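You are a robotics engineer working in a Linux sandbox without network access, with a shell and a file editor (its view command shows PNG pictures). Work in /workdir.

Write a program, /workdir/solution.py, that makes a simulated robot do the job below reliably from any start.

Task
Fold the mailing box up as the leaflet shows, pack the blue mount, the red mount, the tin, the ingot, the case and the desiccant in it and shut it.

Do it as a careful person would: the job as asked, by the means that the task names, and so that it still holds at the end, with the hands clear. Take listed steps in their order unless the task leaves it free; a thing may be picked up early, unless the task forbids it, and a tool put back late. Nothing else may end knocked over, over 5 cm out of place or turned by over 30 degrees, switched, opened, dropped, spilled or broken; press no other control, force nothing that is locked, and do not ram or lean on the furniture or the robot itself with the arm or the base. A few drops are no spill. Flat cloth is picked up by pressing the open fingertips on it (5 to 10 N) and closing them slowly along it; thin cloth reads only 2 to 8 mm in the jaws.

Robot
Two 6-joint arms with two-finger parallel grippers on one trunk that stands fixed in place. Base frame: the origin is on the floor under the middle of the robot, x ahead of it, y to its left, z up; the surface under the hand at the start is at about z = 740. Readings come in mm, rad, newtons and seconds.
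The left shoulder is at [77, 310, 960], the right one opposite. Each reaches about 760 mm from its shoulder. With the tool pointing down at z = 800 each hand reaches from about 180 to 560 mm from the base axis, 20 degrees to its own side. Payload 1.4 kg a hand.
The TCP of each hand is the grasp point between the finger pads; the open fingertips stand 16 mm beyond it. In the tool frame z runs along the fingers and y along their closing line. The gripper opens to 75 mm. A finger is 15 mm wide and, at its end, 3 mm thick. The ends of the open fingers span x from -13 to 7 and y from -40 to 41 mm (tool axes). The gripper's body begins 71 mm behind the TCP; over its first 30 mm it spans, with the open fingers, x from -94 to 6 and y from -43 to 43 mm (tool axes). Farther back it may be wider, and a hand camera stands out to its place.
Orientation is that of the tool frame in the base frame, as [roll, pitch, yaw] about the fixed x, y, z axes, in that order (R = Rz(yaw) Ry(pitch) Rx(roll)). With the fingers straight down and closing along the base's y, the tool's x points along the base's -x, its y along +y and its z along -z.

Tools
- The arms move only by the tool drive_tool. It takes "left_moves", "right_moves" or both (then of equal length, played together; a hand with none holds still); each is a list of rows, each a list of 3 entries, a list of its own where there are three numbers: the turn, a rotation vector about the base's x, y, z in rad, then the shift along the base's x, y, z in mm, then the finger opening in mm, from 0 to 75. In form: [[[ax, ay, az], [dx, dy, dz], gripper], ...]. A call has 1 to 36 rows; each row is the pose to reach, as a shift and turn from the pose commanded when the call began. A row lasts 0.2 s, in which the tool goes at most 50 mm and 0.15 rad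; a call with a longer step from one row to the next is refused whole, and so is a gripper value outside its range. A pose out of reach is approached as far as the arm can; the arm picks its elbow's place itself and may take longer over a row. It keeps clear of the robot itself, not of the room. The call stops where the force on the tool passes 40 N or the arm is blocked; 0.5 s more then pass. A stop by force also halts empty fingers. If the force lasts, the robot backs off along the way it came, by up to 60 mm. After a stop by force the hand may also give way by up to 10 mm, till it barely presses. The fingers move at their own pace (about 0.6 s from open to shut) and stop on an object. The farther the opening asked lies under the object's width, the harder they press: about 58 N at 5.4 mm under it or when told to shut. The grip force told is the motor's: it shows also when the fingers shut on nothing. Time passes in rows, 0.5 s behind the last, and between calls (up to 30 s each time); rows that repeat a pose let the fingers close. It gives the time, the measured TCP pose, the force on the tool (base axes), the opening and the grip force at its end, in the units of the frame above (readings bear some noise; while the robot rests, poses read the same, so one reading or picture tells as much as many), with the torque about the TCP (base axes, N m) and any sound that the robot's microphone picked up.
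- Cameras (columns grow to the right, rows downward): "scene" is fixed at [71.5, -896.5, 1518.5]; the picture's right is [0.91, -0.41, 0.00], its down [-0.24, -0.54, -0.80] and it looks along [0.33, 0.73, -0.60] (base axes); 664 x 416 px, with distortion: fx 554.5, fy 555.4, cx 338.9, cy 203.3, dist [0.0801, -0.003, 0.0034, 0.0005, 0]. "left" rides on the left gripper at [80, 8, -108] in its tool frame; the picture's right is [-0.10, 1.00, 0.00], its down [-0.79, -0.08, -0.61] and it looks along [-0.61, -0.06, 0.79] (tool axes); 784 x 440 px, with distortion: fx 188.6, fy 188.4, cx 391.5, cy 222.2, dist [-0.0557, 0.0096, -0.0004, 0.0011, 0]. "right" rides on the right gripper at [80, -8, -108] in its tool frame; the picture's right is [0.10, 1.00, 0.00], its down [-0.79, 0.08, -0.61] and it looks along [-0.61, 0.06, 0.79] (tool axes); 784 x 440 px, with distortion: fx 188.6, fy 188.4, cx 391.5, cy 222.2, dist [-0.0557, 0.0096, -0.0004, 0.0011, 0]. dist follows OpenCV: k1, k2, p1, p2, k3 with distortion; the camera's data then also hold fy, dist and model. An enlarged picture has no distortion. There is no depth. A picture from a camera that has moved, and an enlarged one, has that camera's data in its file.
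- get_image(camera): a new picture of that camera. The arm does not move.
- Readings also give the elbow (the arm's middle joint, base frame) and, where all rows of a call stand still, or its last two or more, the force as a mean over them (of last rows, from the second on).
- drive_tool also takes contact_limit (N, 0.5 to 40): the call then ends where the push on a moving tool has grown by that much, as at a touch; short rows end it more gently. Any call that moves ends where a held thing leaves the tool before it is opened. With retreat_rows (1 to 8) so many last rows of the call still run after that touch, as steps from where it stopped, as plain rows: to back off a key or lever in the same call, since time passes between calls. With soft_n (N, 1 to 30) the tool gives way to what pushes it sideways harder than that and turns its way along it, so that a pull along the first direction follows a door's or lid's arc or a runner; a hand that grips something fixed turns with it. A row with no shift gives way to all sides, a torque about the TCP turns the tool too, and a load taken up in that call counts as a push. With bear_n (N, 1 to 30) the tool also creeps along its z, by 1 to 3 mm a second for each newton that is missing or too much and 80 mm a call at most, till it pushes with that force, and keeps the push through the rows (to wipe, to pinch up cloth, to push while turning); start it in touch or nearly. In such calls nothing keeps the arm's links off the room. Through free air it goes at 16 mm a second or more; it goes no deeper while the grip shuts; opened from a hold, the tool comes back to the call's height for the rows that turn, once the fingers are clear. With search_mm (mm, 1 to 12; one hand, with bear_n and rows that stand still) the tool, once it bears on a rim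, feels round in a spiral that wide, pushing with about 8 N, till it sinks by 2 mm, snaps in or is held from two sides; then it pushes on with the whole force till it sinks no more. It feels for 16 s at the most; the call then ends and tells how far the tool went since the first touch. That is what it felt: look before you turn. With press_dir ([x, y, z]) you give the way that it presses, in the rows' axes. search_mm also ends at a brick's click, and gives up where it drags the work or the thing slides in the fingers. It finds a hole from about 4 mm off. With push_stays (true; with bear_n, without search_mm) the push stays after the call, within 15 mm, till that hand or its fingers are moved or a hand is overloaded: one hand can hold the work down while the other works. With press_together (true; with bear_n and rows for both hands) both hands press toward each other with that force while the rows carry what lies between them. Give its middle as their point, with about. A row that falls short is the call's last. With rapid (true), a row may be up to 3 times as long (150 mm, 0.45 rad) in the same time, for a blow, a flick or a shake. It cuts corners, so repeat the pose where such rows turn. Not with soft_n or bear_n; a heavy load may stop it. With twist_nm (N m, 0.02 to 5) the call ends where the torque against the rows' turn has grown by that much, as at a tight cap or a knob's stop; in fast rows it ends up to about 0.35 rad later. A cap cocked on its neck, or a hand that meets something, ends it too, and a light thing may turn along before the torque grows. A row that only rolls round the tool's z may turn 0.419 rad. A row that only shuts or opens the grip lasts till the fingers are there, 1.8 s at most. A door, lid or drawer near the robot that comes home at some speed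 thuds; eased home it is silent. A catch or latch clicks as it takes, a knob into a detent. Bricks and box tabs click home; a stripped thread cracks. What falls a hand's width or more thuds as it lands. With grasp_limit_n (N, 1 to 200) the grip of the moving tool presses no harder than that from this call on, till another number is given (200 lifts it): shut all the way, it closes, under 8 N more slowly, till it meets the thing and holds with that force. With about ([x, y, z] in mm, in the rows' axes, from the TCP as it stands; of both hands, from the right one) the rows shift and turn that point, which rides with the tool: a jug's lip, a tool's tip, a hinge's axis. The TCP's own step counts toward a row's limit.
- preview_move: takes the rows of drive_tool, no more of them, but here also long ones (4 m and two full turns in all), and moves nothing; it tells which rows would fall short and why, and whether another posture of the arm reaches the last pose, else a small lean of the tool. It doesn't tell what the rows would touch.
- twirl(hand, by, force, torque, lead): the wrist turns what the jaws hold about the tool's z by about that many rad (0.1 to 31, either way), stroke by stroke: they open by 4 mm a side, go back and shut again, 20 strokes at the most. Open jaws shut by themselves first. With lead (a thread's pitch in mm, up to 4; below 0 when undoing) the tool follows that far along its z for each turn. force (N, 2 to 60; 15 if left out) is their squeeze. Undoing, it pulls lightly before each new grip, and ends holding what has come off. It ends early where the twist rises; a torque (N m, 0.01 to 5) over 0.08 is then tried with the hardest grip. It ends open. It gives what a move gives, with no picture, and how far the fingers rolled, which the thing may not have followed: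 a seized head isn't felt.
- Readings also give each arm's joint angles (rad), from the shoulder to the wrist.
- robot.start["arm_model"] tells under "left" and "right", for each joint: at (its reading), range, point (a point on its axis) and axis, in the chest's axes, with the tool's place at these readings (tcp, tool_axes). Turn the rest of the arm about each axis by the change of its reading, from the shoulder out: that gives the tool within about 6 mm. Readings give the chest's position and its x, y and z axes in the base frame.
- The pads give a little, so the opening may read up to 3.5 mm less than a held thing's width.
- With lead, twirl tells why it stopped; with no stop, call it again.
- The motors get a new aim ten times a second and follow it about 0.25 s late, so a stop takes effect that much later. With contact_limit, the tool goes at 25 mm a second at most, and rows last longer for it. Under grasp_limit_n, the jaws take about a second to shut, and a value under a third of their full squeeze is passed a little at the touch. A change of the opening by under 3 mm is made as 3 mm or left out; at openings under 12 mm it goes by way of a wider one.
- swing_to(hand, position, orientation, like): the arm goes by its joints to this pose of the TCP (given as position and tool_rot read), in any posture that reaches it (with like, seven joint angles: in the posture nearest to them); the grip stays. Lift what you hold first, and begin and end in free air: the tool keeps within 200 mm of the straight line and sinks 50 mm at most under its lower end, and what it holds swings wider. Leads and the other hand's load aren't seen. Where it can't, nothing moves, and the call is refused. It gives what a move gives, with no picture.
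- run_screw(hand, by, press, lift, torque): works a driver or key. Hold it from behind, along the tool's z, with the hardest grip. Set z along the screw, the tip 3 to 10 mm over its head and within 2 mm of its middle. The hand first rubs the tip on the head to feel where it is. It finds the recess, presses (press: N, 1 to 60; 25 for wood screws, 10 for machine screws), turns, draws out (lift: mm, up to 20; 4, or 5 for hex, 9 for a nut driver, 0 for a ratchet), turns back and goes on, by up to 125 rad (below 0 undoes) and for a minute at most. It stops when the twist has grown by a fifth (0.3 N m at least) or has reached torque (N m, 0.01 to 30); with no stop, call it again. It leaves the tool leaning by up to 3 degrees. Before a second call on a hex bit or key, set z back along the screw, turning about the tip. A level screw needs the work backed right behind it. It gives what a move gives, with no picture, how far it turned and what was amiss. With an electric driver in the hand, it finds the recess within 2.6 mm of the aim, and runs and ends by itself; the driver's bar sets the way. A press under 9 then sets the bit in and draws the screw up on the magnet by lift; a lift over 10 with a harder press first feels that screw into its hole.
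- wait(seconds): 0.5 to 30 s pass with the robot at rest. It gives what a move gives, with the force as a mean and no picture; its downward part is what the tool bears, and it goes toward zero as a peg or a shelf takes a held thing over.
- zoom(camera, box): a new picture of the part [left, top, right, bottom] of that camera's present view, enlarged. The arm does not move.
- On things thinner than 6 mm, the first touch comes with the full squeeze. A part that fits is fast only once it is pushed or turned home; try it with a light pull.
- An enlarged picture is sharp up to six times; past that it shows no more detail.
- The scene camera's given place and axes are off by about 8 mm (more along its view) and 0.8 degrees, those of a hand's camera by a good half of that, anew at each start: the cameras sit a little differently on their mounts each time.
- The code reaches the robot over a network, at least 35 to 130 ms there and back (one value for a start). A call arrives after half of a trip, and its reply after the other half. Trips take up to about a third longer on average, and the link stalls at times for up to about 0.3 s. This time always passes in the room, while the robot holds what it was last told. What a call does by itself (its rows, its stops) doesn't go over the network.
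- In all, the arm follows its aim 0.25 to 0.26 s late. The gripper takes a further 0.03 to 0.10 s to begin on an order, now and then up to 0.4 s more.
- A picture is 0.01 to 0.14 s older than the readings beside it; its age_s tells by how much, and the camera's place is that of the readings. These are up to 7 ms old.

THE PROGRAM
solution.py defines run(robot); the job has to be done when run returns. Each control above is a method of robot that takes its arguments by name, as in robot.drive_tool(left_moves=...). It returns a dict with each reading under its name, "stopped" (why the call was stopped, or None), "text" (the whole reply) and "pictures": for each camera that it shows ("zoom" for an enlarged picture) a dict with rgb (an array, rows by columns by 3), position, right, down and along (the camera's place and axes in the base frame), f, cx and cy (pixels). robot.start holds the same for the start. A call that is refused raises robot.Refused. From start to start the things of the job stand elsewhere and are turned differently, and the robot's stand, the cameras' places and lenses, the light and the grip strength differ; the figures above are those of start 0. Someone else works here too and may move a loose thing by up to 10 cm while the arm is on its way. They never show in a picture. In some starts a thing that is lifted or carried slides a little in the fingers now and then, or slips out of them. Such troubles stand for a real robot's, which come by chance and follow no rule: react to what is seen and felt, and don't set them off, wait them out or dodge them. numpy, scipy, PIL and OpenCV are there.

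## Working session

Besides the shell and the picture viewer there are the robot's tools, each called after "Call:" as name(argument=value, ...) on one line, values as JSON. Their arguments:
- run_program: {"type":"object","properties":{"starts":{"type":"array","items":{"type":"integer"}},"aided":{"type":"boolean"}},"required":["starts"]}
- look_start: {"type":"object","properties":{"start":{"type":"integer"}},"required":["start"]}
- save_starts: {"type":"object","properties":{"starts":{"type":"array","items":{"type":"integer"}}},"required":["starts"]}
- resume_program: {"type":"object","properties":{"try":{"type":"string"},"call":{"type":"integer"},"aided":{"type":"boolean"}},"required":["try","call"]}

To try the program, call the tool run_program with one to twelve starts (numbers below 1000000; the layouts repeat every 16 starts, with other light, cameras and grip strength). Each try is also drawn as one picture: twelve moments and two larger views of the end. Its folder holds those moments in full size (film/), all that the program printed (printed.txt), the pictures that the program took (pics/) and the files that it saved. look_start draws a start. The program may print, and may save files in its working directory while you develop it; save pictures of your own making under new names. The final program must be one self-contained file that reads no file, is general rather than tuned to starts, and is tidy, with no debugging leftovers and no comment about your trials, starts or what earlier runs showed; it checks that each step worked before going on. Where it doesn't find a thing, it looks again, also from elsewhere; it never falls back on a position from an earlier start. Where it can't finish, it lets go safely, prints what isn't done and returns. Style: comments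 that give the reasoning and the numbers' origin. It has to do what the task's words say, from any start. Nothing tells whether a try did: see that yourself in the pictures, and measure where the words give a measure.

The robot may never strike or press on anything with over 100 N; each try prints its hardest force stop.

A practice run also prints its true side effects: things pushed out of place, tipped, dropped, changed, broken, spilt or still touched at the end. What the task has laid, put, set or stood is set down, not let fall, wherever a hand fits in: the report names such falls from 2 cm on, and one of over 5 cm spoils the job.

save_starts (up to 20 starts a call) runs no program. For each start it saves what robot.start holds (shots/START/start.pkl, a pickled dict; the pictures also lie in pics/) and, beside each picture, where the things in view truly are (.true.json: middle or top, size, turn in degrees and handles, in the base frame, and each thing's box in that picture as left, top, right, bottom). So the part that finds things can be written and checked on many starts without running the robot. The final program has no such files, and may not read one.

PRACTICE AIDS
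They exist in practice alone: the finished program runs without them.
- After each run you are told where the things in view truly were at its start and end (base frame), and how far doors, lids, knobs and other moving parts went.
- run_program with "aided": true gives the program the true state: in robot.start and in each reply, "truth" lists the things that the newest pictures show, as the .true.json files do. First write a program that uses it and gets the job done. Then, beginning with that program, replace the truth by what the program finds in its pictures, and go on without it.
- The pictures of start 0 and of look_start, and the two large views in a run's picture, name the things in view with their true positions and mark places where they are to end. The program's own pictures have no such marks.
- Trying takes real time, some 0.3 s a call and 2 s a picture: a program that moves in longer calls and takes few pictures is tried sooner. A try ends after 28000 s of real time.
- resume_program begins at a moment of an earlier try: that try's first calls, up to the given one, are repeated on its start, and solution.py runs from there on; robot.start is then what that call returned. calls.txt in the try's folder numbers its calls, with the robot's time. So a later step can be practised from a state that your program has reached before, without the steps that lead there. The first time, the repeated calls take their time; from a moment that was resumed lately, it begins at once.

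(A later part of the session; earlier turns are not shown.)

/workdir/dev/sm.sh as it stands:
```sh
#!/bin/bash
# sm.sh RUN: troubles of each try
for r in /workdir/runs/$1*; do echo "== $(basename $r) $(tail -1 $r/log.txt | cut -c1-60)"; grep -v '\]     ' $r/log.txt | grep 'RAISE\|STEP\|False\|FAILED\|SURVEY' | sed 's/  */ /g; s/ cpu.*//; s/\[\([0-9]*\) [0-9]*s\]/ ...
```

Call:
run_program(starts=[236,237,240,241,243,245], aided=true)

```text
start 236: the program ran to its end; ended at 1890 s after 1137 calls; force stops 0; side effects: blue mount was let fall 4 cm into its place; tin was let fall 4 cm into its place; picture: runs/108_start236/film.png
truly, at the start (base frame, mm): mailing box middle [432.0, 135.0, 741.0], turned 17.0 degrees; blue mount middle [581.0, -168.0, 749.0], turned 29.0 degrees; mailing box inside top [431.0, 137.0, 743.0], turned 17.0 degrees; red mount middle [322.0, -202.0, 749.0], turned 149.0 degrees; tin middle [419.0, -319.0, 750.0], turned -147.0 degrees; ingot middle [485.0, -208.0, 748.0], turned 170.0 degrees; case middle [534.0, -318.0, 749.0], turned 172.0 degrees; desiccant middle [457.0, -111.0, 751.0], turned -152.0 degrees; mailing box left side middle [316.0, 101.0, 741.0], turned to 0.0 degrees (shut 90.0, open 0.0); mailing box left front ear middle [348.0, -7.0, 741.0], turned to -0.0 degrees (shut 90.0, open 0.0); mailing box left back ear middle [285.0, 207.0, 741.0], turned to 0.0 degrees (shut 90.0, open 0.0); mailing box front wall middle [463.0, 29.0, 741.0], turned to -0.0 degrees (shut 90.0, open 0.0); mailing box wall top middle [471.0, 3.0, 741.0], turned to -0.0 degrees (shut 90.0, open 0.0); mailing box back wall middle [400.0, 242.0, 741.0], turned to -0.0 degrees (shut 90.0, open 0.0); mailing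 box inner wall middle [479.0, -23.0, 741.0], turned to 0.0 degrees (shut 90.0, open 0.0); mailing box left lid wing middle [263.0, 314.0, 741.0], turned to 0.0 degrees (shut 90.0, open 0.0)
truly, at the end (base frame, mm): mailing box middle [415.0, 21.0, 741.0], turned 2.0 degrees; blue mount middle [471.0, -35.0, 752.0], turned -32.0 degrees; mailing box inside top [415.0, 22.0, 743.0], turned 2.0 degrees; red mount middle [415.0, 65.0, 752.0], turned -118.0 degrees; tin middle [365.0, -35.0, 753.0], turned -167.0 degrees; ingot middle [462.0, 15.0, 756.0], turned -84.0 degrees; case middle [420.0, -8.0, 752.0], turned -89.0 degrees; desiccant middle [369.0, 15.0, 754.0], turned 142.0 degrees; mailing box right side middle [512.0, 23.0, 766.0], turned to 88.7 degrees (shut 90.0, open 0.0); mailing box right back ear middle [483.0, 109.0, 766.0], turned to 83.4 degrees (shut 90.0, open 0.0); mailing box right front ear middle [485.0, -61.0, 766.0], turned to 89.6 degrees (shut 90.0, open 0.0); mailing box wall top middle [417.0, -63.0, 790.0], turned to 80.8 degrees (shut 90.0, open 0.0); mailing box right lid wing middle [502.0, 218.0, 821.0], turned to 88.8 degrees (shut 90.0, open 0.0); mailing box inner wall middle [417.0, -59.0, 767.0], turned to 98.2 degrees (shut 90.0, open 0.0); mailing box front wall middle [417.0, -66.0, 766.0], turned to 89.5 degrees (shut 90.0, open 0.0); mailing box back wall middle [412.0, 128.0, 753.0], turned to 29.2 degrees (shut 90.0, open 0.0)
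truly, parts that move: mailing box left side turns from 90 (shut) to 0 (open) degrees: 0 at the start, 0 to 145.3 on the way, 90.4 at the end; mailing box left front ear turns from 90 (shut) to 0 (open) degrees: -0 at the start, -21 to 145.9 on the way, 89.6 at the end; mailing box left back ear turns from 90 (shut) to 0 (open) degrees: 0 at the start, -21.3 to 143.5 on the way, 85.3 at the end; mailing box front wall turns from 90 (shut) to 0 (open) degrees: -0 at the start, -1.9 to 91 on the way, 89.5 at the end; mailing box wall top turns from 90 (shut) to 0 (open) degrees: -0 at the start, -0.1 to 98.2 on the way, 80.8 at the end; mailing box back wall turns from 90 (shut) to 0 (open) degrees: -0 at the start, -1.9 to 84.4 on the way, 29.2 at the end; mailing box inner wall turns from 90 (shut) to 0 (open) degrees: 0 at the start, 0 to 108.9 on the way, 98.2 at the end; mailing box left lid wing turns from 90 (shut) to 0 (open) degrees: 0 at the start, 0 to 153.1 on the way, 89.4 at the end

start 237: the program ran to its end; ended at 2206 s after 1291 calls; force stops 1, the hardest at 40 N; side effects: none; picture: runs/108_start237/film.png
truly, at the start (base frame, mm): mailing box middle [478.0, 179.0, 741.0], turned 16.0 degrees; blue mount middle [655.0, -156.0, 749.0], turned -60.0 degrees; mailing box inside top [477.0, 181.0, 743.0], turned 16.0 degrees; red mount middle [410.0, -144.0, 749.0], turned 35.0 degrees; tin middle [513.0, -129.0, 750.0], turned 108.0 degrees; ingot middle [414.0, -56.0, 748.0], turned 98.0 degrees; case middle [416.0, -244.0, 749.0], turned -131.0 degrees; desiccant middle [560.0, -54.0, 751.0], turned -179.0 degrees; mailing box left side middle [362.0, 145.0, 741.0], turned to 0.0 degrees (shut 90.0, open 0.0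); mailing box left front ear middle [394.0, 37.0, 741.0], turned to -0.0 degrees (shut 90.0, open 0.0); mailing box left back ear middle [331.0, 251.0, 741.0], turned to 0.0 degrees (shut 90.0, open 0.0); mailing box front wall middle [509.0, 73.0, 741.0], turned to -0.0 degrees (shut 90.0, open 0.0); mailing box wall top middle [517.0, 47.0, 741.0], turned to -0.0 degrees (shut 90.0, open 0.0); mailing box inner wall middle [524.0, 21.0, 741.0], turned to 0.0 degrees (shut 90.0, open 0.0); mailing box back wall middle [446.0, 286.0, 741.0], turned to -0.0 degrees (shut 90.0, open 0.0); mailing box left lid wing middle [310.0, 359.0, 741.0], turned to 0.0 degrees (shut 90.0, open 0.0)
truly, at the end (base frame, mm): mailing box middle [384.0, 111.0, 741.0], turned -3.0 degrees; blue mount middle [655.0, -156.0, 749.0], turned -60.0 degrees; mailing box inside top [384.0, 112.0, 743.0], turned -3.0 degrees; red mount middle [410.0, -144.0, 749.0], turned 35.0 degrees; tin middle [499.0, -166.0, 750.0], turned 171.0 degrees; ingot middle [518.0, -260.0, 748.0], turned 96.0 degrees; case middle [416.0, -244.0, 749.0], turned -131.0 degrees; desiccant middle [560.0, -54.0, 751.0], turned -179.0 degrees; mailing box right lid wing middle [506.0, 324.0, 742.0], turned to 0.1 degrees (shut 90.0, open 0.0); mailing box lid middle [396.0, 327.0, 742.0], turned to -0.1 degrees (shut 90.0, open 0.0); mailing box right back ear middle [493.0, 215.0, 765.0], turned to -10.6 degrees (shut 90.0, open 0.0); mailing box lid flap middle [401.0, 428.0, 742.0], turned to 0.0 degrees (shut 90.0, open 0.0); mailing box back wall middle [390.0, 221.0, 742.0], turned to 0.1 degrees (shut 90.0, open 0.0); mailing box left lid wing middle [285.0, 336.0, 742.0], turned to 0.0 degrees (shut 90.0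, open 0.0); mailing box right side middle [482.0, 105.0, 766.0], turned to 86.2 degrees (shut 90.0, open 0.0); mailing box left back ear middle [290.0, 226.0, 765.0], turned to -0.1 degrees (shut 90.0, open 0.0)
truly, parts that move: mailing box left side turns from 90 (shut) to 0 (open) degrees: 0 at the start, 0 to 139.9 on the way, 82.1 at the end; mailing box left front ear turns from 90 (shut) to 0 (open) degrees: -0 at the start, -7.9 to 145.5 on the way, 84.8 at the end; mailing box left back ear turns from 90 (shut) to 0 (open) degrees: 0 at the start, -8.2 to 0.4 on the way, -0.1 at the end; mailing box front wall turns from 90 (shut) to 0 (open) degrees: -0 at the start, -3 to 92.2 on the way, 52 at the end; mailing box wall top turns from 90 (shut) to 0 (open) degrees: -0 at the start, -0.2 to 60.1 on the way, 33.8 at the end; mailing box inner wall turns from 90 (shut) to 0 (open) degrees: 0 at the start, -0.1 to 123.3 on the way, 73.4 at the end; mailing box back wall turns from 90 (shut) to 0 (open) degrees: -0 at the start, -1.9 to 2.5 on the way, 0.1 at the end; mailing box left lid wing turns from 90 (shut) to 0 (open) degrees: 0 at the start, 0 to 0.1 on the way, 0 at the end

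start 240: the program ran to its end; ended at 2426 s after 1543 calls; force stops 2, the hardest at 40 N; side effects: rt case was dropped, not set down; case was let fall 5 cm into its place; picture: runs/108_start240/film.png
truly, at the start (base frame, mm): mailing box middle [472.0, 135.0, 741.0], turned -4.0 degrees; blue mount middle [483.0, -168.0, 749.0], turned -172.0 degrees; mailing box inside top [472.0, 136.0, 743.0], turned -4.0 degrees; red mount middle [461.0, -232.0, 749.0], turned -87.0 degrees; tin middle [357.0, -108.0, 750.0], turned 60.0 degrees; ingot middle [621.0, -52.0, 748.0], turned 140.0 degrees; case middle [346.0, -244.0, 749.0], turned -65.0 degrees; desiccant middle [504.0, -103.0, 751.0], turned 147.0 degrees; mailing box left side middle [352.0, 143.0, 741.0], turned to 0.0 degrees (shut 90.0, open 0.0); mailing box left front ear middle [345.0, 30.0, 741.0], turned to -0.0 degrees (shut 90.0, open 0.0); mailing box left back ear middle [359.0, 253.0, 741.0], turned to 0.0 degrees (shut 90.0, open 0.0); mailing box inner wall middle [461.0, -30.0, 741.0], turned to 0.0 degrees (shut 90.0, open 0.0); mailing box front wall middle [465.0, 24.0, 741.0], turned to -0.0 degrees (shut 90.0, open 0.0); mailing box wall top middle [463.0, -3.0, 741.0], turned to -0.0 degrees (shut 90.0, open 0.0); mailing box back wall middle [479.0, 245.0, 741.0], turned to -0.0 degrees (shut 90.0, open 0.0); mailing box left lid wing middle [376.0, 361.0, 741.0], turned to 0.0 degrees (shut 90.0, open 0.0)
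truly, at the end (base frame, mm): mailing box middle [416.0, 51.0, 741.0], turned -10.0 degrees; blue mount middle [494.0, -67.0, 760.0], turned -12.0 degrees; mailing box inside top [416.0, 53.0, 743.0], turned -10.0 degrees; red mount middle [396.0, 85.0, 752.0], turned -125.0 degrees; tin middle [392.0, 84.0, 771.0], turned -18.0 degrees; ingot middle [483.0, 22.0, 751.0], turned -104.0 degrees; case middle [372.0, -41.0, 758.0], turned 170.0 degrees; desiccant middle [369.0, 37.0, 761.0], turned 177.0 degrees; mailing box right side middle [511.0, 35.0, 766.0], turned to 88.8 degrees (shut 90.0, open 0.0); mailing box right back ear middle [499.0, 124.0, 766.0], turned to 83.7 degrees (shut 90.0, open 0.0); mailing box right front ear middle [469.0, -42.0, 766.0], turned to 89.6 degrees (shut 90.0, open 0.0); mailing box wall top middle [402.0, -31.0, 790.0], turned to 82.1 degrees (shut 90.0, open 0.0); mailing box inner wall middle [402.0, -28.0, 767.0], turned to 97.0 degrees (shut 90.0, open 0.0); mailing box front wall middle [401.0, -35.0, 766.0], turned to 89.5 degrees (shut 90.0, open 0.0); mailing box right lid wing middle [539.0, 225.0, 825.0], turned to 87.6 degrees (shut 90.0, open 0.0); mailing box back wall middle [434.0, 157.0, 754.0], turned to 31.3 degrees (shut 90.0, open 0.0)
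truly, parts that move: mailing box left side turns from 90 (shut) to 0 (open) degrees: 0 at the start, -0.1 to 145 on the way, 90.8 at the end; mailing box left front ear turns from 90 (shut) to 0 (open) degrees: -0 at the start, -20.1 to 146 on the way, 89.6 at the end; mailing box left back ear turns from 90 (shut) to 0 (open) degrees: 0 at the start, -20.4 to 143.9 on the way, 86.3 at the end; mailing box inner wall turns from 90 (shut) to 0 (open) degrees: 0 at the start, 0 to 108.7 on the way, 97 at the end; mailing box front wall turns from 90 (shut) to 0 (open) degrees: -0 at the start, -0.7 to 91.2 on the way, 89.5 at the end; mailing box wall top turns from 90 (shut) to 0 (open) degrees: -0 at the start, -0.1 to 98.1 on the way, 82.1 at the end; mailing box back wall turns from 90 (shut) to 0 (open) degrees: -0 at the start, -1.9 to 84.3 on the way, 31.3 at the end; mailing box left lid wing turns from 90 (shut) to 0 (open) degrees: 0 at the start, 0 to 151 on the way, 87.6 at the end

start 241: the program ran to its end; ended at 2241 s after 1443 calls; force stops 1, the hardest at 40 N; side effects: rt tin was dropped, not set down; rt desiccant was dropped, not set down; tin was let fall 5 cm into its place; desiccant was let fall 5 cm into its place; picture: runs/108_start241/film.png
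truly, at the start (base frame, mm): mailing box middle [362.0, 145.0, 741.0], turned 48.0 degrees; blue mount middle [217.0, -164.0, 749.0], turned -102.0 degrees; mailing box inside top [361.0, 146.0, 743.0], turned 48.0 degrees; red mount middle [294.0, -301.0, 749.0], turned 141.0 degrees; tin middle [303.0, -103.0, 750.0], turned -49.0 degrees; ingot middle [486.0, -218.0, 748.0], turned 88.0 degrees; case middle [384.0, -219.0, 749.0], turned -167.0 degrees; desiccant middle [413.0, -160.0, 751.0], turned -86.0 degrees; mailing box left side middle [282.0, 55.0, 741.0], turned to 0.0 degrees (shut 90.0, open 0.0); mailing box left front ear middle [366.0, -19.0, 741.0], turned to -0.0 degrees (shut 90.0, open 0.0); mailing box left back ear middle [200.0, 128.0, 741.0], turned to 0.0 degrees (shut 90.0, open 0.0); mailing box front wall middle [445.0, 72.0, 741.0], turned to -0.0 degrees (shut 90.0, open 0.0); mailing box back wall middle [279.0, 219.0, 741.0], turned to -0.0 degrees (shut 90.0, open 0.0); mailing box wall top middle [465.0, 54.0, 741.0], turned to -0.0 degrees (shut 90.0, open 0.0); mailing box inner wall middle [485.0, 36.0, 741.0], turned to -0.0 degrees (shut 90.0, open 0.0); mailing box left lid wing middle [124.0, 208.0, 741.0], turned to 0.0 degrees (shut 90.0, open 0.0)
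truly, at the end (base frame, mm): mailing box middle [410.0, 58.0, 741.0], turned 1.0 degrees; blue mount middle [464.0, -39.0, 760.0], turned 180.0 degrees; mailing box inside top [409.0, 59.0, 743.0], turned 1.0 degrees; red mount middle [406.0, 92.0, 752.0], turned 120.0 degrees; tin middle [359.0, 20.0, 753.0], turned 177.0 degrees; ingot middle [462.0, 25.0, 751.0], turned 89.0 degrees; case middle [416.0, 32.0, 752.0], turned -89.0 degrees; desiccant middle [365.0, -86.0, 751.0], turned 95.0 degrees; mailing box wall top middle [411.0, -26.0, 790.0], turned to 82.3 degrees (shut 90.0, open 0.0); mailing box lid flap middle [406.0, 332.0, 863.0], turned to 52.1 degrees (shut 90.0, open 0.0); mailing box right side middle [507.0, 59.0, 766.0], turned to 88.8 degrees (shut 90.0, open 0.0); mailing box right front ear middle [478.0, -25.0, 766.0], turned to 89.6 degrees (shut 90.0, open 0.0); mailing box inner wall middle [411.0, -22.0, 767.0], turned to 96.8 degrees (shut 90.0, open 0.0); mailing box front wall middle [411.0, -29.0, 766.0], turned to 89.5 degrees (shut 90.0, open 0.0); mailing box right back ear middle [478.0, 145.0, 766.0], turned to 83.5 degrees (shut 90.0, open 0.0); mailing box back wall middle [408.0, 165.0, 754.0], turned to 30.2 degrees (shut 90.0, open 0.0)
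truly, parts that move: mailing box left side turns from 90 (shut) to 0 (open) degrees: 0 at the start, 0 to 137.7 on the way, 89.6 at the end; mailing box left front ear turns from 90 (shut) to 0 (open) degrees: -0 at the start, -4.5 to 146.2 on the way, 89.6 at the end; mailing box left back ear turns from 90 (shut) to 0 (open) degrees: 0 at the start, -4.6 to 144.5 on the way, 84.1 at the end; mailing box front wall turns from 90 (shut) to 0 (open) degrees: -0 at the start, -1.2 to 91.6 on the way, 89.5 at the end; mailing box back wall turns from 90 (shut) to 0 (open) degrees: -0 at the start, -1.9 to 83.6 on the way, 30.2 at the end; mailing box wall top turns from 90 (shut) to 0 (open) degrees: -0 at the start, -0.1 to 97.6 on the way, 82.3 at the end; mailing box inner wall turns from 90 (shut) to 0 (open) degrees: -0 at the start, -0 to 109.5 on the way, 96.8 at the end; mailing box left lid wing turns from 90 (shut) to 0 (open) degrees: 0 at the start, 0 to 150.9 on the way, 87.8 at the end

start 243: the program ran to its end; ended at 1892 s after 1192 calls; force stops 0; side effects: rt desiccant on the floor; rt desiccant was dropped, not set down; tin was let fall 4 cm into its place; picture: runs/108_start243/film.png
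truly, at the start (base frame, mm): mailing box middle [440.0, 158.0, 741.0], turned 25.0 degrees; blue mount middle [504.0, -249.0, 749.0], turned -175.0 degrees; mailing box inside top [439.0, 159.0, 743.0], turned 25.0 degrees; red mount middle [374.0, -230.0, 749.0], turned 161.0 degrees; tin middle [355.0, -140.0, 750.0], turned -3.0 degrees; ingot middle [619.0, -74.0, 748.0], turned -90.0 degrees; case middle [486.0, -177.0, 749.0], turned 17.0 degrees; desiccant middle [719.0, -162.0, 751.0], turned 105.0 degrees; mailing box left side middle [330.0, 108.0, 741.0], turned to 0.0 degrees (shut 90.0, open 0.0); mailing box left front ear middle [377.0, 6.0, 741.0], turned to -0.0 degrees (shut 90.0, open 0.0); mailing box left back ear middle [284.0, 208.0, 741.0], turned to 0.0 degrees (shut 90.0, open 0.0); mailing box front wall middle [486.0, 57.0, 741.0], turned to -0.0 degrees (shut 90.0, open 0.0); mailing box back wall middle [393.0, 259.0, 741.0], turned to -0.0 degrees (shut 90.0, open 0.0); mailing box wall top middle [497.0, 32.0, 741.0], turned to -0.0 degrees (shut 90.0, open 0.0); mailing box inner wall middle [508.0, 8.0, 741.0], turned to -0.0 degrees (shut 90.0, open 0.0); mailing box left lid wing middle [248.0, 312.0, 741.0], turned to 0.0 degrees (shut 90.0, open 0.0)
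truly, at the end (base frame, mm): mailing box middle [403.0, 38.0, 741.0], turned -6.0 degrees; blue mount middle [460.0, 76.0, 752.0], turned -127.0 degrees; mailing box inside top [403.0, 39.0, 743.0], turned -6.0 degrees; red mount middle [407.0, 82.0, 763.0], turned 56.0 degrees; tin middle [325.0, -12.0, 766.0], turned -9.0 degrees; ingot middle [450.0, -26.0, 768.0], turned -106.0 degrees; case middle [364.0, -56.0, 758.0], turned 174.0 degrees; desiccant middle [-104.0, -249.0, 18.0], turned 53.0 degrees; mailing box right side middle [499.0, 27.0, 766.0], turned to 88.7 degrees (shut 90.0, open 0.0); mailing box wall top middle [394.0, -45.0, 790.0], turned to 80.9 degrees (shut 90.0, open 0.0); mailing box right back ear middle [482.0, 116.0, 766.0], turned to 83.2 degrees (shut 90.0, open 0.0); mailing box right front ear middle [461.0, -53.0, 766.0], turned to 89.6 degrees (shut 90.0, open 0.0); mailing box inner wall middle [394.0, -41.0, 767.0], turned to 98.1 degrees (shut 90.0, open 0.0); mailing box front wall middle [393.0, -49.0, 766.0], turned to 89.5 degrees (shut 90.0, open 0.0); mailing box lid flap middle [433.0, 312.0, 861.0], turned to 52.5 degrees (shut 90.0, open 0.0); mailing box back wall middle [415.0, 145.0, 753.0], turned to 29.4 degrees (shut 90.0, open 0.0)
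truly, parts that move: mailing box left side turns from 90 (shut) to 0 (open) degrees: 0 at the start, -0.1 to 145.7 on the way, 89.3 at the end; mailing box left front ear turns from 90 (shut) to 0 (open) degrees: -0 at the start, -21.9 to 147 on the way, 89.6 at the end; mailing box left back ear turns from 90 (shut) to 0 (open) degrees: 0 at the start, -22.3 to 146.4 on the way, 86.4 at the end; mailing box front wall turns from 90 (shut) to 0 (open) degrees: -0 at the start, -0.5 to 90.8 on the way, 89.5 at the end; mailing box back wall turns from 90 (shut) to 0 (open) degrees: -0 at the start, -2 to 84.6 on the way, 29.4 at the end; mailing box wall top turns from 90 (shut) to 0 (open) degrees: -0 at the start, -0.1 to 98.1 on the way, 80.9 at the end; mailing box inner wall turns from 90 (shut) to 0 (open) degrees: -0 at the start, -0 to 109.3 on the way, 98.1 at the end; mailing box left lid wing turns from 90 (shut) to 0 (open) degrees: 0 at the start, 0 to 152.1 on the way, 88.8 at the end

start 245: the program ran to its end; ended at 1608 s after 955 calls; force stops 0; side effects: none; picture: runs/108_start245/film.png
truly, at the start (base frame, mm): mailing box middle [380.0, 240.0, 741.0], turned 16.0 degrees; blue mount middle [249.0, -110.0, 749.0], turned -25.0 degrees; mailing box inside top [380.0, 241.0, 743.0], turned 16.0 degrees; red mount middle [432.0, -36.0, 749.0], turned -152.0 degrees; tin middle [564.0, -172.0, 750.0], turned -179.0 degrees; ingot middle [459.0, -114.0, 748.0], turned -18.0 degrees; case middle [341.0, -162.0, 749.0], turned 111.0 degrees; desiccant middle [568.0, 26.0, 751.0], turned 45.0 degrees; mailing box front wall middle [411.0, 133.0, 741.0], turned to -0.0 degrees (shut 90.0, open 0.0); mailing box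 left side middle [264.0, 206.0, 741.0], turned to 0.0 degrees (shut 90.0, open 0.0); mailing box left front ear middle [296.0, 98.0, 741.0], turned to -0.0 degrees (shut 90.0, open 0.0); mailing box wall top middle [419.0, 107.0, 741.0], turned to -0.0 degrees (shut 90.0, open 0.0); mailing box inner wall middle [426.0, 81.0, 741.0], turned to 0.0 degrees (shut 90.0, open 0.0); mailing box back wall middle [349.0, 346.0, 741.0], turned to -0.0 degrees (shut 90.0, open 0.0); mailing box right side middle [496.0, 273.0, 741.0], turned to 0.0 degrees (shut 90.0, open 0.0); mailing box right front ear middle [527.0, 165.0, 741.0], turned to -0.0 degrees (shut 90.0, open 0.0)
truly, at the end (base frame, mm): mailing box middle [395.0, 53.0, 741.0], turned 1.0 degrees; blue mount middle [443.0, 94.0, 752.0], turned -43.0 degrees; mailing box inside top [395.0, 55.0, 743.0], turned 1.0 degrees; red mount middle [389.0, 93.0, 752.0], turned 72.0 degrees; tin middle [337.0, 86.0, 753.0], turned -121.0 degrees; ingot middle [446.0, 22.0, 751.0], turned 91.0 degrees; case middle [399.0, 26.0, 752.0], turned 92.0 degrees; desiccant middle [344.0, 21.0, 754.0], turned -6.0 degrees; mailing box right side middle [492.0, 55.0, 766.0], turned to 88.7 degrees (shut 90.0, open 0.0); mailing box right back ear middle [463.0, 141.0, 766.0], turned to 84.0 degrees (shut 90.0, open 0.0); mailing box right front ear middle [464.0, -29.0, 766.0], turned to 89.6 degrees (shut 90.0, open 0.0); mailing box wall top middle [396.0, -30.0, 790.0], turned to 80.4 degrees (shut 90.0, open 0.0); mailing box right lid wing middle [483.0, 250.0, 820.0], turned to 88.6 degrees (shut 90.0, open 0.0); mailing box inner wall middle [396.0, -27.0, 767.0], turned to 98.6 degrees (shut 90.0, open 0.0); mailing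 box front wall middle [396.0, -34.0, 766.0], turned to 89.5 degrees (shut 90.0, open 0.0); mailing box back wall middle [392.0, 161.0, 753.0], turned to 28.9 degrees (shut 90.0, open 0.0)
truly, parts that move: mailing box front wall turns from 90 (shut) to 0 (open) degrees: -0 at the start, -1 to 90.8 on the way, 89.5 at the end; mailing box left side turns from 90 (shut) to 0 (open) degrees: 0 at the start, 0 to 146.2 on the way, 90.7 at the end; mailing box left front ear turns from 90 (shut) to 0 (open) degrees: -0 at the start, -23.4 to 146.3 on the way, 89.6 at the end; mailing box wall top turns from 90 (shut) to 0 (open) degrees: -0 at the start, -0.1 to 97.5 on the way, 80.4 at the end; mailing box inner wall turns from 90 (shut) to 0 (open) degrees: 0 at the start, 0 to 109.1 on the way, 98.6 at the end; mailing box back wall turns from 90 (shut) to 0 (open) degrees: -0 at the start, -2 to 84.5 on the way, 28.9 at the end; mailing box right side turns from 90 (shut) to 0 (open) degrees: 0 at the start, 0 to 147.1 on the way, 88.7 at the end; mailing box right front ear turns from 90 (shut) to 0 (open) degrees: -0 at the start, -26 to 146.1 on the way, 89.6 at the end
```

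```bash
cd /workdir && bash dev/sm.sh 108 130 60 | grep -A1 start237 | tr '|' '\n' | cut -c1-140 | head -60; grep -E "LOOK" runs/108_start237/log.txt | sed -n 1,34p | cut -c1-230
```

```text
== 108_start237 [1291 2205s]       film {'fs': 86.2, 'fbe': -10.6} [384.0, 1
0 gauge
78 clear_way
97 S
126 far_side
231 near_side
320 front_ears
360 crease_front_wall
384 front_wall
501 RAISE row 4 (left hand): FORCE at 40 N  play:318 move:360 seat_tabs:1804 act:1853
507 RAISE the left hand went astray play:318 move:360 let_go:948 lg:74
845 RAISE the front wall has not clicked home fold_front_wall:1867 do:2087 run:102 run:5
1187 RAISE row 4 (right hand): the held thing left the tool play:318 move:360 seat_tabs:1804 act:1853
1193 RAISE the left hand went astray play:318 move:360 let_go:948 lg:74
1290 RAISE the front wall has not clicked home fold_front_wall:1867 do:2090 run:102 run:5
1290 FAILED Failed('the front wall has not clicked home') run:102 do:2090 fold_front_wall:1867 repeat:1461

[78 108s] LOOK look:985<gauge True [473.7 180.8  16.6] moved [-0.6 -0.3  0. ] err [-4.3  1.8  0.6] ev [391.5 393. ] {} 0.2s
[132 185s] LOOK look:985<fold_far_side True [473.7 180.6  16.6] moved [ 0.1 -0.2 -0. ] err [-4.3  1.6  0.6] ev [394.6 395. ] {} 0.2s
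[143 202s] LOOK look:985<repeat True [407.7 177.6  12.3] moved [31.3 -3.  -4.4] err [-4.3  0.6  0.3] ev [356.8 358. ] {'far side': (0, 0.1)} 0.4s
[154 217s] LOOK look:985<repeat True [381.8 177.3  10.6] moved [10.5 -0.3 -1.7] err [-5.2  0.3  0.6] ev [323.9 326. ] {'far side': (0, 0.2)} 0.4s
[169 244s] LOOK look:985<repeat True [380.  176.8  10.3] moved [-1.7 -0.5 -0.3] err [-5.   0.8  0.3] ev [302.5 305. ] {'far side': (10, 9.8)} 0.4s
[184 272s] LOOK look:985<repeat True [359.1 174.2   8.6] moved [-21.   -2.6  -1.6] err [-4.9  0.2  0.6] ev [262.6 265. ] {'far side': (21, 20.3)} 0.4s
[199 298s] LOOK look:985<repeat True [338.1 173.    7. ] moved [-21.   -1.2  -1.6] err [-4.9  1.   0. ] ev [277.9 280. ] {'far side': (29, 27.4)} 0.4s
[214 326s] LOOK look:985<repeat True [312.4 172.9   4.4] moved [-25.7  -0.1  -2.6] err [-4.6  0.9  0.4] ev [279.6 282. ] {'far side': (35, 33.0)} 0.4s
[231 356s] LOOK look:985<repeat True [405.4 186.    0.1] moved [-4.6 -1.   0.1] err [-4.6  1.   0.1] ev [269. 274.] {'far side': (87, 86.2)} 0.4s
[247 383s] LOOK look:985<repeat True [427.9 187.6   1.6] moved [22.5  1.7  1.5] err [-4.1  1.6  0.6] ev [345.2 353. ] {'near side': (13, 14.0)} 0.4s
[263 410s] LOOK look:985<repeat True [453.  190.6   3.7] moved [25.1  3.   2.1] err [-4.   1.6 -0.3] ev [366.1 371. ] {'near side': (26, 26.9)} 0.4s
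[275 428s] LOOK look:985<repeat True [430.6 189.3   2.6] moved [10.6  2.3 -1.2] err [-4.4  1.3  0.6] ev [330.5 336. ] {} 0.2s
[291 455s] LOOK look:985<repeat True [455.1 193.1   5.1] moved [24.5  3.8  2.5] err [-3.9  2.1  0.1] ev [359.3 365. ] {'near side': (30, 30.6)} 0.4s
[303 473s] LOOK look:985<repeat True [433.9 189.2   3.7] moved [13.9  2.2 -1.4] err [-4.1  1.2 -0.3] ev [335.4 343. ] {} 0.2s
[320 506s] LOOK look:985<repeat True [386.2 159.8  -0.4] moved [ 6.2 -6.2 -0.4] err [-3.8  1.8  0.6] ev [277.7 328. ] {'near side': (82, 82.0), 'near front ear': (-9, -1.1), 'near back ear': (-9, -1.1)} 0.4s
[340 547s] LOOK look:985<repeat True [381.9 158.9   0.3] moved [-4.4 -0.9  0.7] err [-4.1  1.9  0.3] ev [272.9 318. ] {'near front ear': (86, 84.8), 'near back ear': (-9, -1.0)} 0.5s
[360 592s] LOOK look:985<repeat True [384.9 157.3  -1.1] moved [ 3.1 -1.6 -1.4] err [-5.1  1.3 -0.1] ev [231.3 285. ] {'near back ear': (-8, -1.0), 'far front ear': (86, 82.7)} 0.4s
[384 630s] LOOK look:985<repeat True [397.8 123.6   0.3] moved [3.8 3.6 0.3] err [-5.2  2.6  0.3] ev [727.4 778. ] {'front wall': (29, 27.1), 'near back ear': (-7, -1.0), 'far front ear': (85, 82.0)} 1.0s
[456 758s] LOOK look:985<repeat True [395.1 124.7  -0.1] moved [-2.8  1.1 -0.4] err [-5.9  2.7 -0.1] ev [686. 751.] {'front wall': (39, 52.0), 'wall top': (81, 32.8), 'inner wall': (99, 72.6), 'near side': (86, 82.1), 'near front 
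[468 774s] LOOK look:985<curl True [395.8 124.1  -0. ] moved [ 0.8 -0.6  0.1] err [-5.2  2.1 -0. ] ev [659.4 728. ] {'front wall': (39, 52.0), 'wall top': (81, 32.8), 'inner wall': (99, 72.6), 'near front ear': (90, 84.8), 'near b
[523 872s] LOOK look:985<repeat True [392.1 116.9  -1. ] moved [-3.7 -7.2 -1. ] err [-4.9  2.9 -0. ] ev [726.3 762. ] {'front wall': (45, 52.1), 'wall top': (81, 32.9), 'inner wall': (99, 72.8), 'near side': (85, 82.1), 'near fron
[535 888s] LOOK look:985<curl True [392.9 116.6  -0.9] moved [ 0.8 -0.4  0.1] err [-4.1  2.6  0.1] ev [685.7 713. ] {'front wall': (97, 52.1), 'wall top': (81, 32.9), 'inner wall': (99, 72.8), 'near front ear': (90, 84.8), 'far fr
[604 1012s] LOOK look:985<repeat True [391.  117.7  -1.2] moved [-1.9  1.1 -0.4] err [-5.   2.7 -0.2] ev [712.6 758. ] {'front wall': (43, 52.0), 'wall top': (81, 32.8), 'inner wall': (99, 73.0), 'near side': (85, 82.1), 'near fro
[616 1028s] LOOK look:985<curl True [390.2 117.9  -1.2] moved [-0.8  0.2  0. ] err [-5.8  2.9 -0.2] ev [672.2 705. ] {'front wall': (97, 52.0), 'wall top': (81, 32.8), 'inner wall': (99, 73.0), 'near front ear': (90, 84.7), 'far f
[683 1149s] LOOK look:985<repeat True [389.7 118.9  -1.3] moved [-0.5  1.  -0.2] err [-5.3  2.9 -0.3] ev [709.9 747. ] {'front wall': (42, 52.0), 'wall top': (81, 33.1), 'inner wall': (99, 73.1), 'near side': (85, 82.1), 'near fro
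[695 1166s] LOOK look:985<curl True [390.1 118.5  -1.3] moved [ 0.4 -0.4  0.1] err [-4.9  2.5 -0.3] ev [700.8 752. ] {'front wall': (43, 52.0), 'wall top': (81, 33.1), 'inner wall': (99, 73.1), 'near front ear': (90, 84.8), 'far f
[764 1290s] LOOK look:985<repeat True [388.6 120.   -1.6] moved [-1.5  1.5 -0.3] err [-5.4  3.   0.4] ev [710.3 757. ] {'front wall': (45, 51.9), 'wall top': (81, 33.1), 'inner wall': (99, 73.3), 'near side': (85, 82.1), 'near fro
[776 1306s] LOOK look:985<curl True [389.5 119.8  -1.6] moved [ 0.9 -0.2  0. ] err [-4.5  2.8  0.4] ev [688.4 715. ] {'front wall': (97, 51.9), 'wall top': (81, 33.1), 'inner wall': (99, 73.3), 'near front ear': (90, 84.7), 'far f
[845 1434s] LOOK look:985<repeat True [387.9 120.4  -1.7] moved [-1.5  0.6 -0.1] err [-5.1  2.4  0.3] ev [706.4 749. ] {'front wall': (44, 52.0), 'wall top': (81, 34.0), 'inner wall': (99, 73.4), 'near side': (85, 82.1), 'near fro
[858 1450s] LOOK look:985<curl True [388.7 121.3  -1.6] moved [0.8 0.9 0.1] err [-4.3  3.3  0.4] ev [679.9 736. ] {'front wall': (36, 52.0), 'wall top': (81, 34.0), 'inner wall': (99, 73.4), 'near front ear': (90, 84.8), 'far fron
[926 1574s] LOOK look:985<repeat True [387.1 121.2  -1.9] moved [-1.6 -0.1 -0.3] err [-4.9  3.2  0.1] ev [709.4 748. ] {'front wall': (45, 51.9), 'wall top': (81, 33.9), 'inner wall': (99, 73.4), 'near side': (85, 82.1), 'near fro
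[938 1590s] LOOK look:985<curl True [387.1 120.9  -1.8] moved [ 0.  -0.2  0.1] err [-4.9  2.9  0.2] ev [700. 741.] {'front wall': (43, 51.9), 'wall top': (81, 33.9), 'inner wall': (99, 73.4), 'near front ear': (90, 84.7), 'far fro
[1003 1711s] LOOK look:985<repeat True [385.9 121.9  -2. ] moved [-1.2  1.  -0.2] err [-5.1  2.9 -0. ] ev [700.1 743. ] {'front wall': (39, 52.0), 'wall top': (81, 33.9), 'inner wall': (99, 73.4), 'near side': (85, 82.1), 'near fr
[1015 1727s] LOOK look:985<curl True [386.5 121.7  -2. ] moved [ 0.6 -0.3  0.1] err [-4.5  2.7  0. ] ev [714.2 767. ] {'front wall': (36, 52.0), 'wall top': (81, 33.9), 'inner wall': (99, 73.4), 'near front ear': (90, 84.8), 'far 
```

View /workdir/runs/108_start237/film.png

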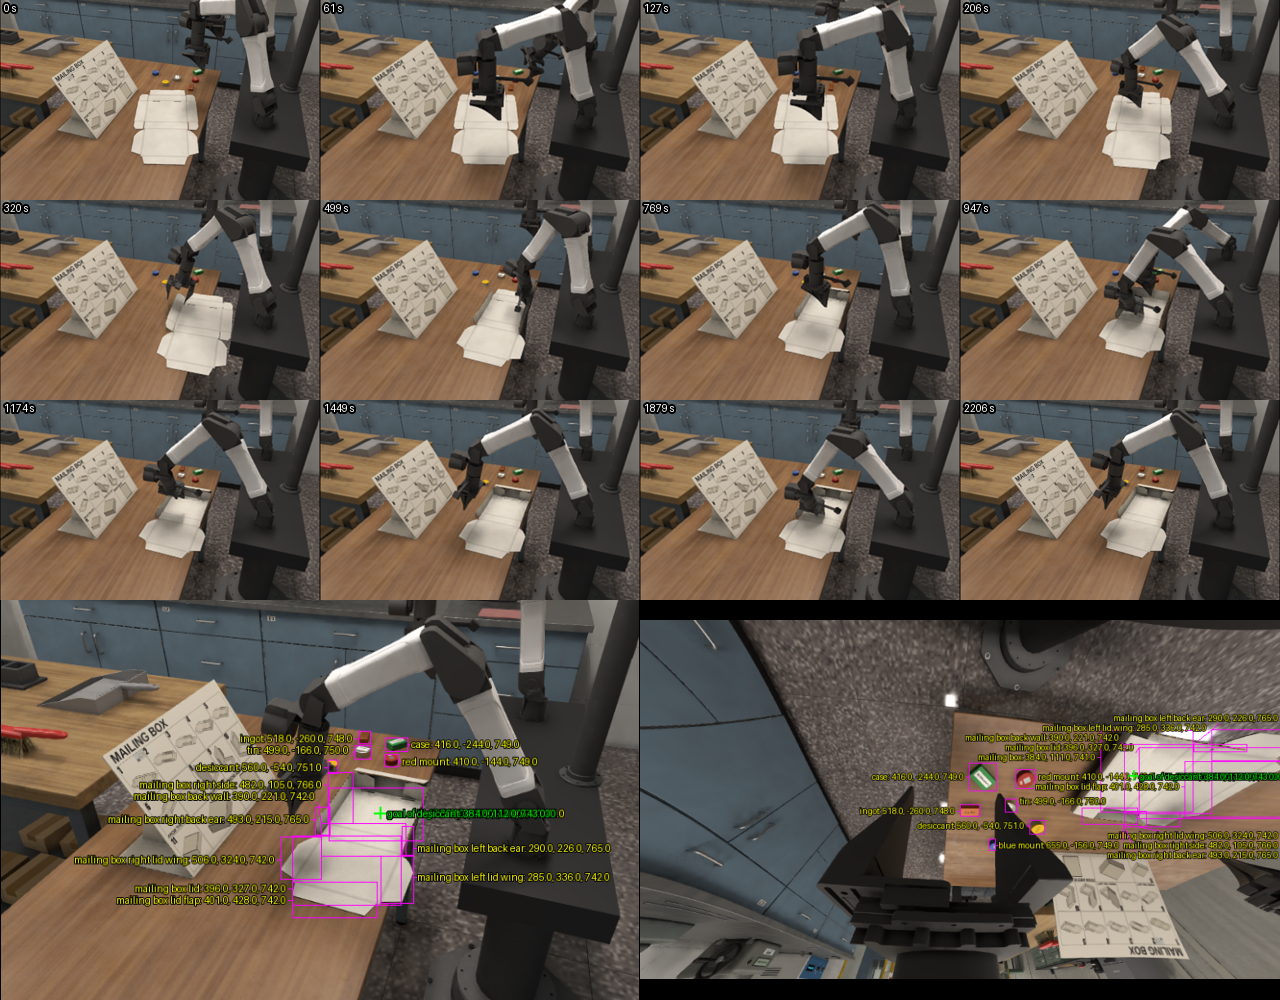

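```bash
cd /workdir && n=$(grep -n "STEP fold_front_wall" runs/108_start237/log.txt | cut -d: -f1); sed -n "$((n+1)),$((n+30))p" runs/108_start237/log.txt | cut -c1-150 | sed 's/<act//; s/  */ /g'; echo; n=$(grep -n "STEP fold_front_wall" runs/108_start241/log.txt | cut -d: -f1); sed -n "$((n+4)),$((n+24))p" runs/108_start241/log.txt | cut -c1-150| sed 's/<act//; s/  */ /g'
```

```text
[385 634s] hold:1621 l tip [-0.3 63.7 81.1] lag [-0.3 3.7 1. ] o 0.0 g 40.3 F [0.4, 1.1, 1.2] m 46 
[386 636s] hold:1621 l tip [ 1.9 63.2 19.2] lag [1.9 3.2 1.2] o 0.0 g 40.8 F [-4.7, -0.4, 2.7] m 51 
[387 638s] hold:1622 l tip [ 1.2 65.1 0.9] lag [ 1.2 5.1 -2.1] o 0.0 g 40.0 F [2.4, 0.2, 18.2] m 52 
[388 641s] roll_front_wall:1765 r tip [ 1.2 -209.5 82.1] lag [ 1.1 -3.3 2. ] o 3.9 g 0.1 F [0.8, -1.2, 1.9] m 62 
[389 642s] roll_front_wall:1765 r tip [ 2.1 -206.6 29.1] lag [ 1.9 -0.4 1.8] o 3.9 g 0.1 F [-4.3, -2.3, 2.8] m 63 
[390 646s] follow:1758<roll_front_wall r tip [ 0.7 -105.1 84.3] lag [0.3 4.9 0.4] o 45.2 g 0.2 F [-2.6, -4.1, 0.1] m 40 
[391 648s] follow:1758<roll_front_wall r tip [ -0.7 -93.5 83.2] lag [-1. 4.7 0.3] o 45.2 g 0.1 F [-3.0, -5.6, 1.6] m 35 
[392 649s] follow:1758<roll_front_wall r tip [ -0.6 -89.3 81.5] lag [-0.9 1. 2.3] o 45.2 g 0.1 F [-1.3, -4.1, 4.2] m 34 
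[393 650s] follow:1758<roll_front_wall r tip [ -0.9 -80.8 74.7] lag [-1.1 0.6 2.8] o 45.2 g 0.1 F [0.4, -3.0, 5.6] m 33 
[394 652s] follow:1758<roll_front_wall r tip [ 0.2 -75.3 65.2] lag [-0. -0.7 3.4] o 45.6 g 0.3 F [-3.5, -4.0, 4.8] m 33 
[395 654s] follow:1758<roll_front_wall r tip [ 0. -73.1 58.1] lag [-0.3 -1.9 7.8] o 45.6 g 0.3 F [-1.4, -1.8, 6.3] m 32 
[396 655s] follow:1758<roll_front_wall r tip [ -0.1 -72. 49.9] lag [-0.1 0. 6.9] o 45.6 g 0.0 F [-0.4, -0.3, 7.9] m 26 
[397 657s] follow:1758<roll_front_wall r tip [ -0.8 -77.6 28.6] lag [-0.8 -4.6 -7.4] o 42.5 g 0.5 F [1.2, 0.8, 7.3] m 27 
[398 658s] follow:1758<roll_front_wall r tip [ -4.5 -81.6 1.8] lag [ -4.5 -6.1 -26.2] o 37.1 g 0.3 F [-0.9, -2.0, 5.9] m 29 
[399 661s] close_plies:1789<roll_front_wall r tip [ -4.6 -80.8 2.1] lag [-4.6 2.2 -3.9] o 8.6 g 44.6 F [1.9, 2.1, 4.9] m 32 
[400 662s] close_plies:1790<roll_front_wall r tip [ -1.7 -76. 3.3] lag [-1.7 7. 0.3] o 26.5 g 1.1 F [-0.9, 0.5, 0.7] m 32 
[401 664s] seat_tabs:1804 r tip [ -2.8 -78.5 14.8] lag [ -2.8 4.5 -15.2] o 17.9 g 1.7 F [1.6, 1.6, -4.6] m 32 
[402 665s] seat_tabs:1805 r tip [ -2.4 -81. 18.2] lag [ -2.4 2. -11.8] o 12.5 g 4.5 F [1.8, 2.4, -3.6] m 32 
[403 666s] seat_tabs:1813 r tip [ -2.2 -80.3 18. ] lag [ 0.3 0.8 -0.3] o 12.5 g 4.2 F [3.2, 3.2, 0.5] m 32 
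[404 668s] seat_tabs:1814 r tip [ -1.2 -74.9 21.2] lag [1.2 6.1 3. ] o 27.7 g 0.9 F [-0.5, 0.1, 0.9] m 32 
[405 669s] seat_tabs:1818 r tip [ -0.7 -74.9 20.9] lag [-0.6 6.1 8.9] o 27.7 g 0.9 F [-5.4, -4.4, 2.8] m 31 
[406 672s] close_plies:1789<seat_tabs r tip [ -2.1 -81. 12.5] lag [-2.1 2. 6.5] o 8.2 g 46.8 F [-2.7, -2.8, 8.7] m 32 
[407 673s] close_plies:1790<seat_tabs r tip [ 0.8 -74.2 8.9] lag [0.8 8.8 5.9] o 26.5 g 1.0 F [-4.7, -3.7, 0.9] m 32 
[408 675s] seat_tabs:1804 r tip [ -0.6 -79.6 16.7] lag [ -0.6 3.4 -13.3] o 16.8 g 3.1 F [-7.4, -7.3, -2.2] m 31 
[409 676s] seat_tabs:1805 r tip [ -0.5 -80.4 16.6] lag [ -0.5 2.6 -13.4] o 13.7 g 4.4 F [2.5, 2.8, 0.0] m 31 
[410 678s] seat_tabs:1813 r tip [ -0.5 -80.7 16.1] lag [ 0. -0.4 -0.5] o 10.1 g 10.1 F [5.4, 4.8, 0.5] m 31 
[411 680s] seat_tabs:1814 r tip [ -0.1 -79.5 16.1] lag [ 0.4 0.8 -0.5] o 28.1 g 0.3 F [0.5, 0.7, 1.2] m 31 
[412 680s] seat_tabs:1818 r tip [ 1.2 -77.4 15.7] lag [1.2 3.6 3.7] o 28.1 g 0.2 F [3.8, 4.3, 0.3] m 32 
[413 683s] close_plies:1789<seat_tabs r tip [ -0.2 -81.1 10. ] lag [-0.2 1.9 4. ] o 9.4 g 10.2 F [-1.2, -1.9, 6.0] m 32 
[414 685s] close_plies:1790<seat_tabs r tip [ 1.9 -75.2 6.6] lag [1.9 7.8 3.6] o 26.1 g 0.9 F [-2.4, -1.6, 0.5] m 32 

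[361 604s] roll_front_wall:1765 r tip [ 1.7 -207.4 84.5] lag [ 1.6 -1.4 3.4] o 3.4 g 0.1 F [-0.9, -1.0, 1.9] m 62 stops so far: 1, the h
[362 605s] roll_front_wall:1765 r tip [ 3.1 -206.7 30.9] lag [ 3. -0.8 3. ] o 3.4 g 0.0 F [5.4, -0.5, -0.6] m 59 stops so far: 1, the h
[363 610s] follow:1758<roll_front_wall r tip [ 1.2 -103.9 85.5] lag [0.8 6.2 1.6] o 45.8 g 0.0 F [-2.0, -3.8, -1.5] m 45 stops so far: 1, the
[364 611s] follow:1758<roll_front_wall r tip [ 0.9 -95.1 84.8] lag [0.6 3.1 1.8] o 45.5 g 0.0 F [-1.1, -5.5, 2.3] m 41 stops so far: 1, the har
[365 613s] follow:1758<roll_front_wall r tip [ 0.1 -90.5 82.1] lag [-0.1 -0.2 3. ] o 45.5 g 0.0 F [-1.6, -5.8, 3.8] m 39 stops so far: 1, the 
[366 614s] follow:1758<roll_front_wall r tip [ 0.6 -83.1 77.2] lag [ 0.3 -1.7 5.4] o 45.8 g 0.2 F [-0.7, -3.4, 5.5] m 40 stops so far: 1, the 
[367 616s] follow:1758<roll_front_wall r tip [ 0.2 -75.7 66.2] lag [-0.1 -1. 4.4] o 46.0 g 0.0 F [-1.6, -2.4, 5.5] m 39 stops so far: 1, the 
[368 617s] follow:1758<roll_front_wall r tip [ 1.1 -72.6 52.4] lag [ 0.9 -1.4 2.1] o 46.0 g 0.8 F [-2.1, -1.3, 5.3] m 39 stops so far: 1, the 
[369 619s] follow:1758<roll_front_wall r tip [ -0.6 -73.6 36.9] lag [-0.6 -1.6 -6.1] o 43.2 g 0.1 F [-6.2, -9.1, 5.1] m 33 stops so far: 1, the 
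[370 621s] follow:1758<roll_front_wall r tip [ -1.8 -79.3 24.2] lag [ -1.8 -6.3 -11.8] o 43.2 g 0.7 F [1.3, 1.1, 6.6] m 35 stops so far: 1, the
[371 622s] follow:1758<roll_front_wall r tip [ -5.2 -81.3 5.6] lag [ -5.2 -5.8 -22.4] o 37.4 g 1.3 F [1.6, 2.6, 4.5] m 37 stops so far: 1, the
[372 625s] close_plies:1789<roll_front_wall r tip [ -5.3 -82. 2.8] lag [-5.3 1. -3.3] o 8.8 g 21.6 F [-1.5, -0.2, 4.2] m 39 stops so far: 1,
[373 626s] close_plies:1790<roll_front_wall r tip [ -5.6 -87.7 3.4] lag [-5.6 -4.6 0.4] o 25.7 g 0.0 F [-6.3, -7.4, 2.6] m 39 stops so far: 1,
[374 628s] seat_tabs:1804 r tip [ -2.9 -83.2 25.8] lag [-2.8 -0.2 -4.2] o 17.7 g 0.0 F [-1.0, -0.6, -5.0] m 38 stops so far: 1, the hardest 
[375 630s] seat_tabs:1805 r tip [ -2.9 -82.6 25.3] lag [-2.9 0.4 -4.7] o 9.1 g 18.5 F [2.9, 2.8, -0.1] m 38 stops so far: 1, the hardest at
[376 632s] seat_tabs:1809 r tip [ -3.7 -83.2 22.9] lag [-3.7 -0.2 -7.1] o 9.1 g 18.6 F [1.5, 1.3, 6.8] m 38 stops so far: 1, the hardest at 
[377 634s] seat_tabs:1809 r tip [ -4.4 -83.9 22.1] lag [-4.4 -0.9 -7.9] o 9.1 g 18.4 F [-1.7, -0.6, 10.7] m 38 stops so far: 1, the hardest 
[378 636s] seat_tabs:1813 r tip [ -2.5 -81.9 25.7] lag [1.9 2. 3.5] o 9.1 g 18.9 F [3.0, 3.0, 0.2] m 38 stops so far: 1, the hardest at 40 
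[379 638s] seat_tabs:1814 r tip [ -3.2 -82.7 24.3] lag [1.2 1.2 2.2] o 28.1 g 0.1 F [2.2, 3.1, 0.3] m 38 stops so far: 1, the hardest at 40 
[380 639s] seat_tabs:1804 r tip [ -2.6 -83.5 27.3] lag [-2.6 -0.5 -2.6] o 18.2 g 0.0 F [-8.2, -8.3, 0.5] m 38 stops so far: 1, the hardest a
[381 641s] seat_tabs:1805 r tip [ -2.3 -82.6 27.6] lag [-2.2 0.4 -2.4] o 9.4 g 6.7 F [2.6, 2.3, 0.4] m 38 stops so far: 1, the hardest at 4
```

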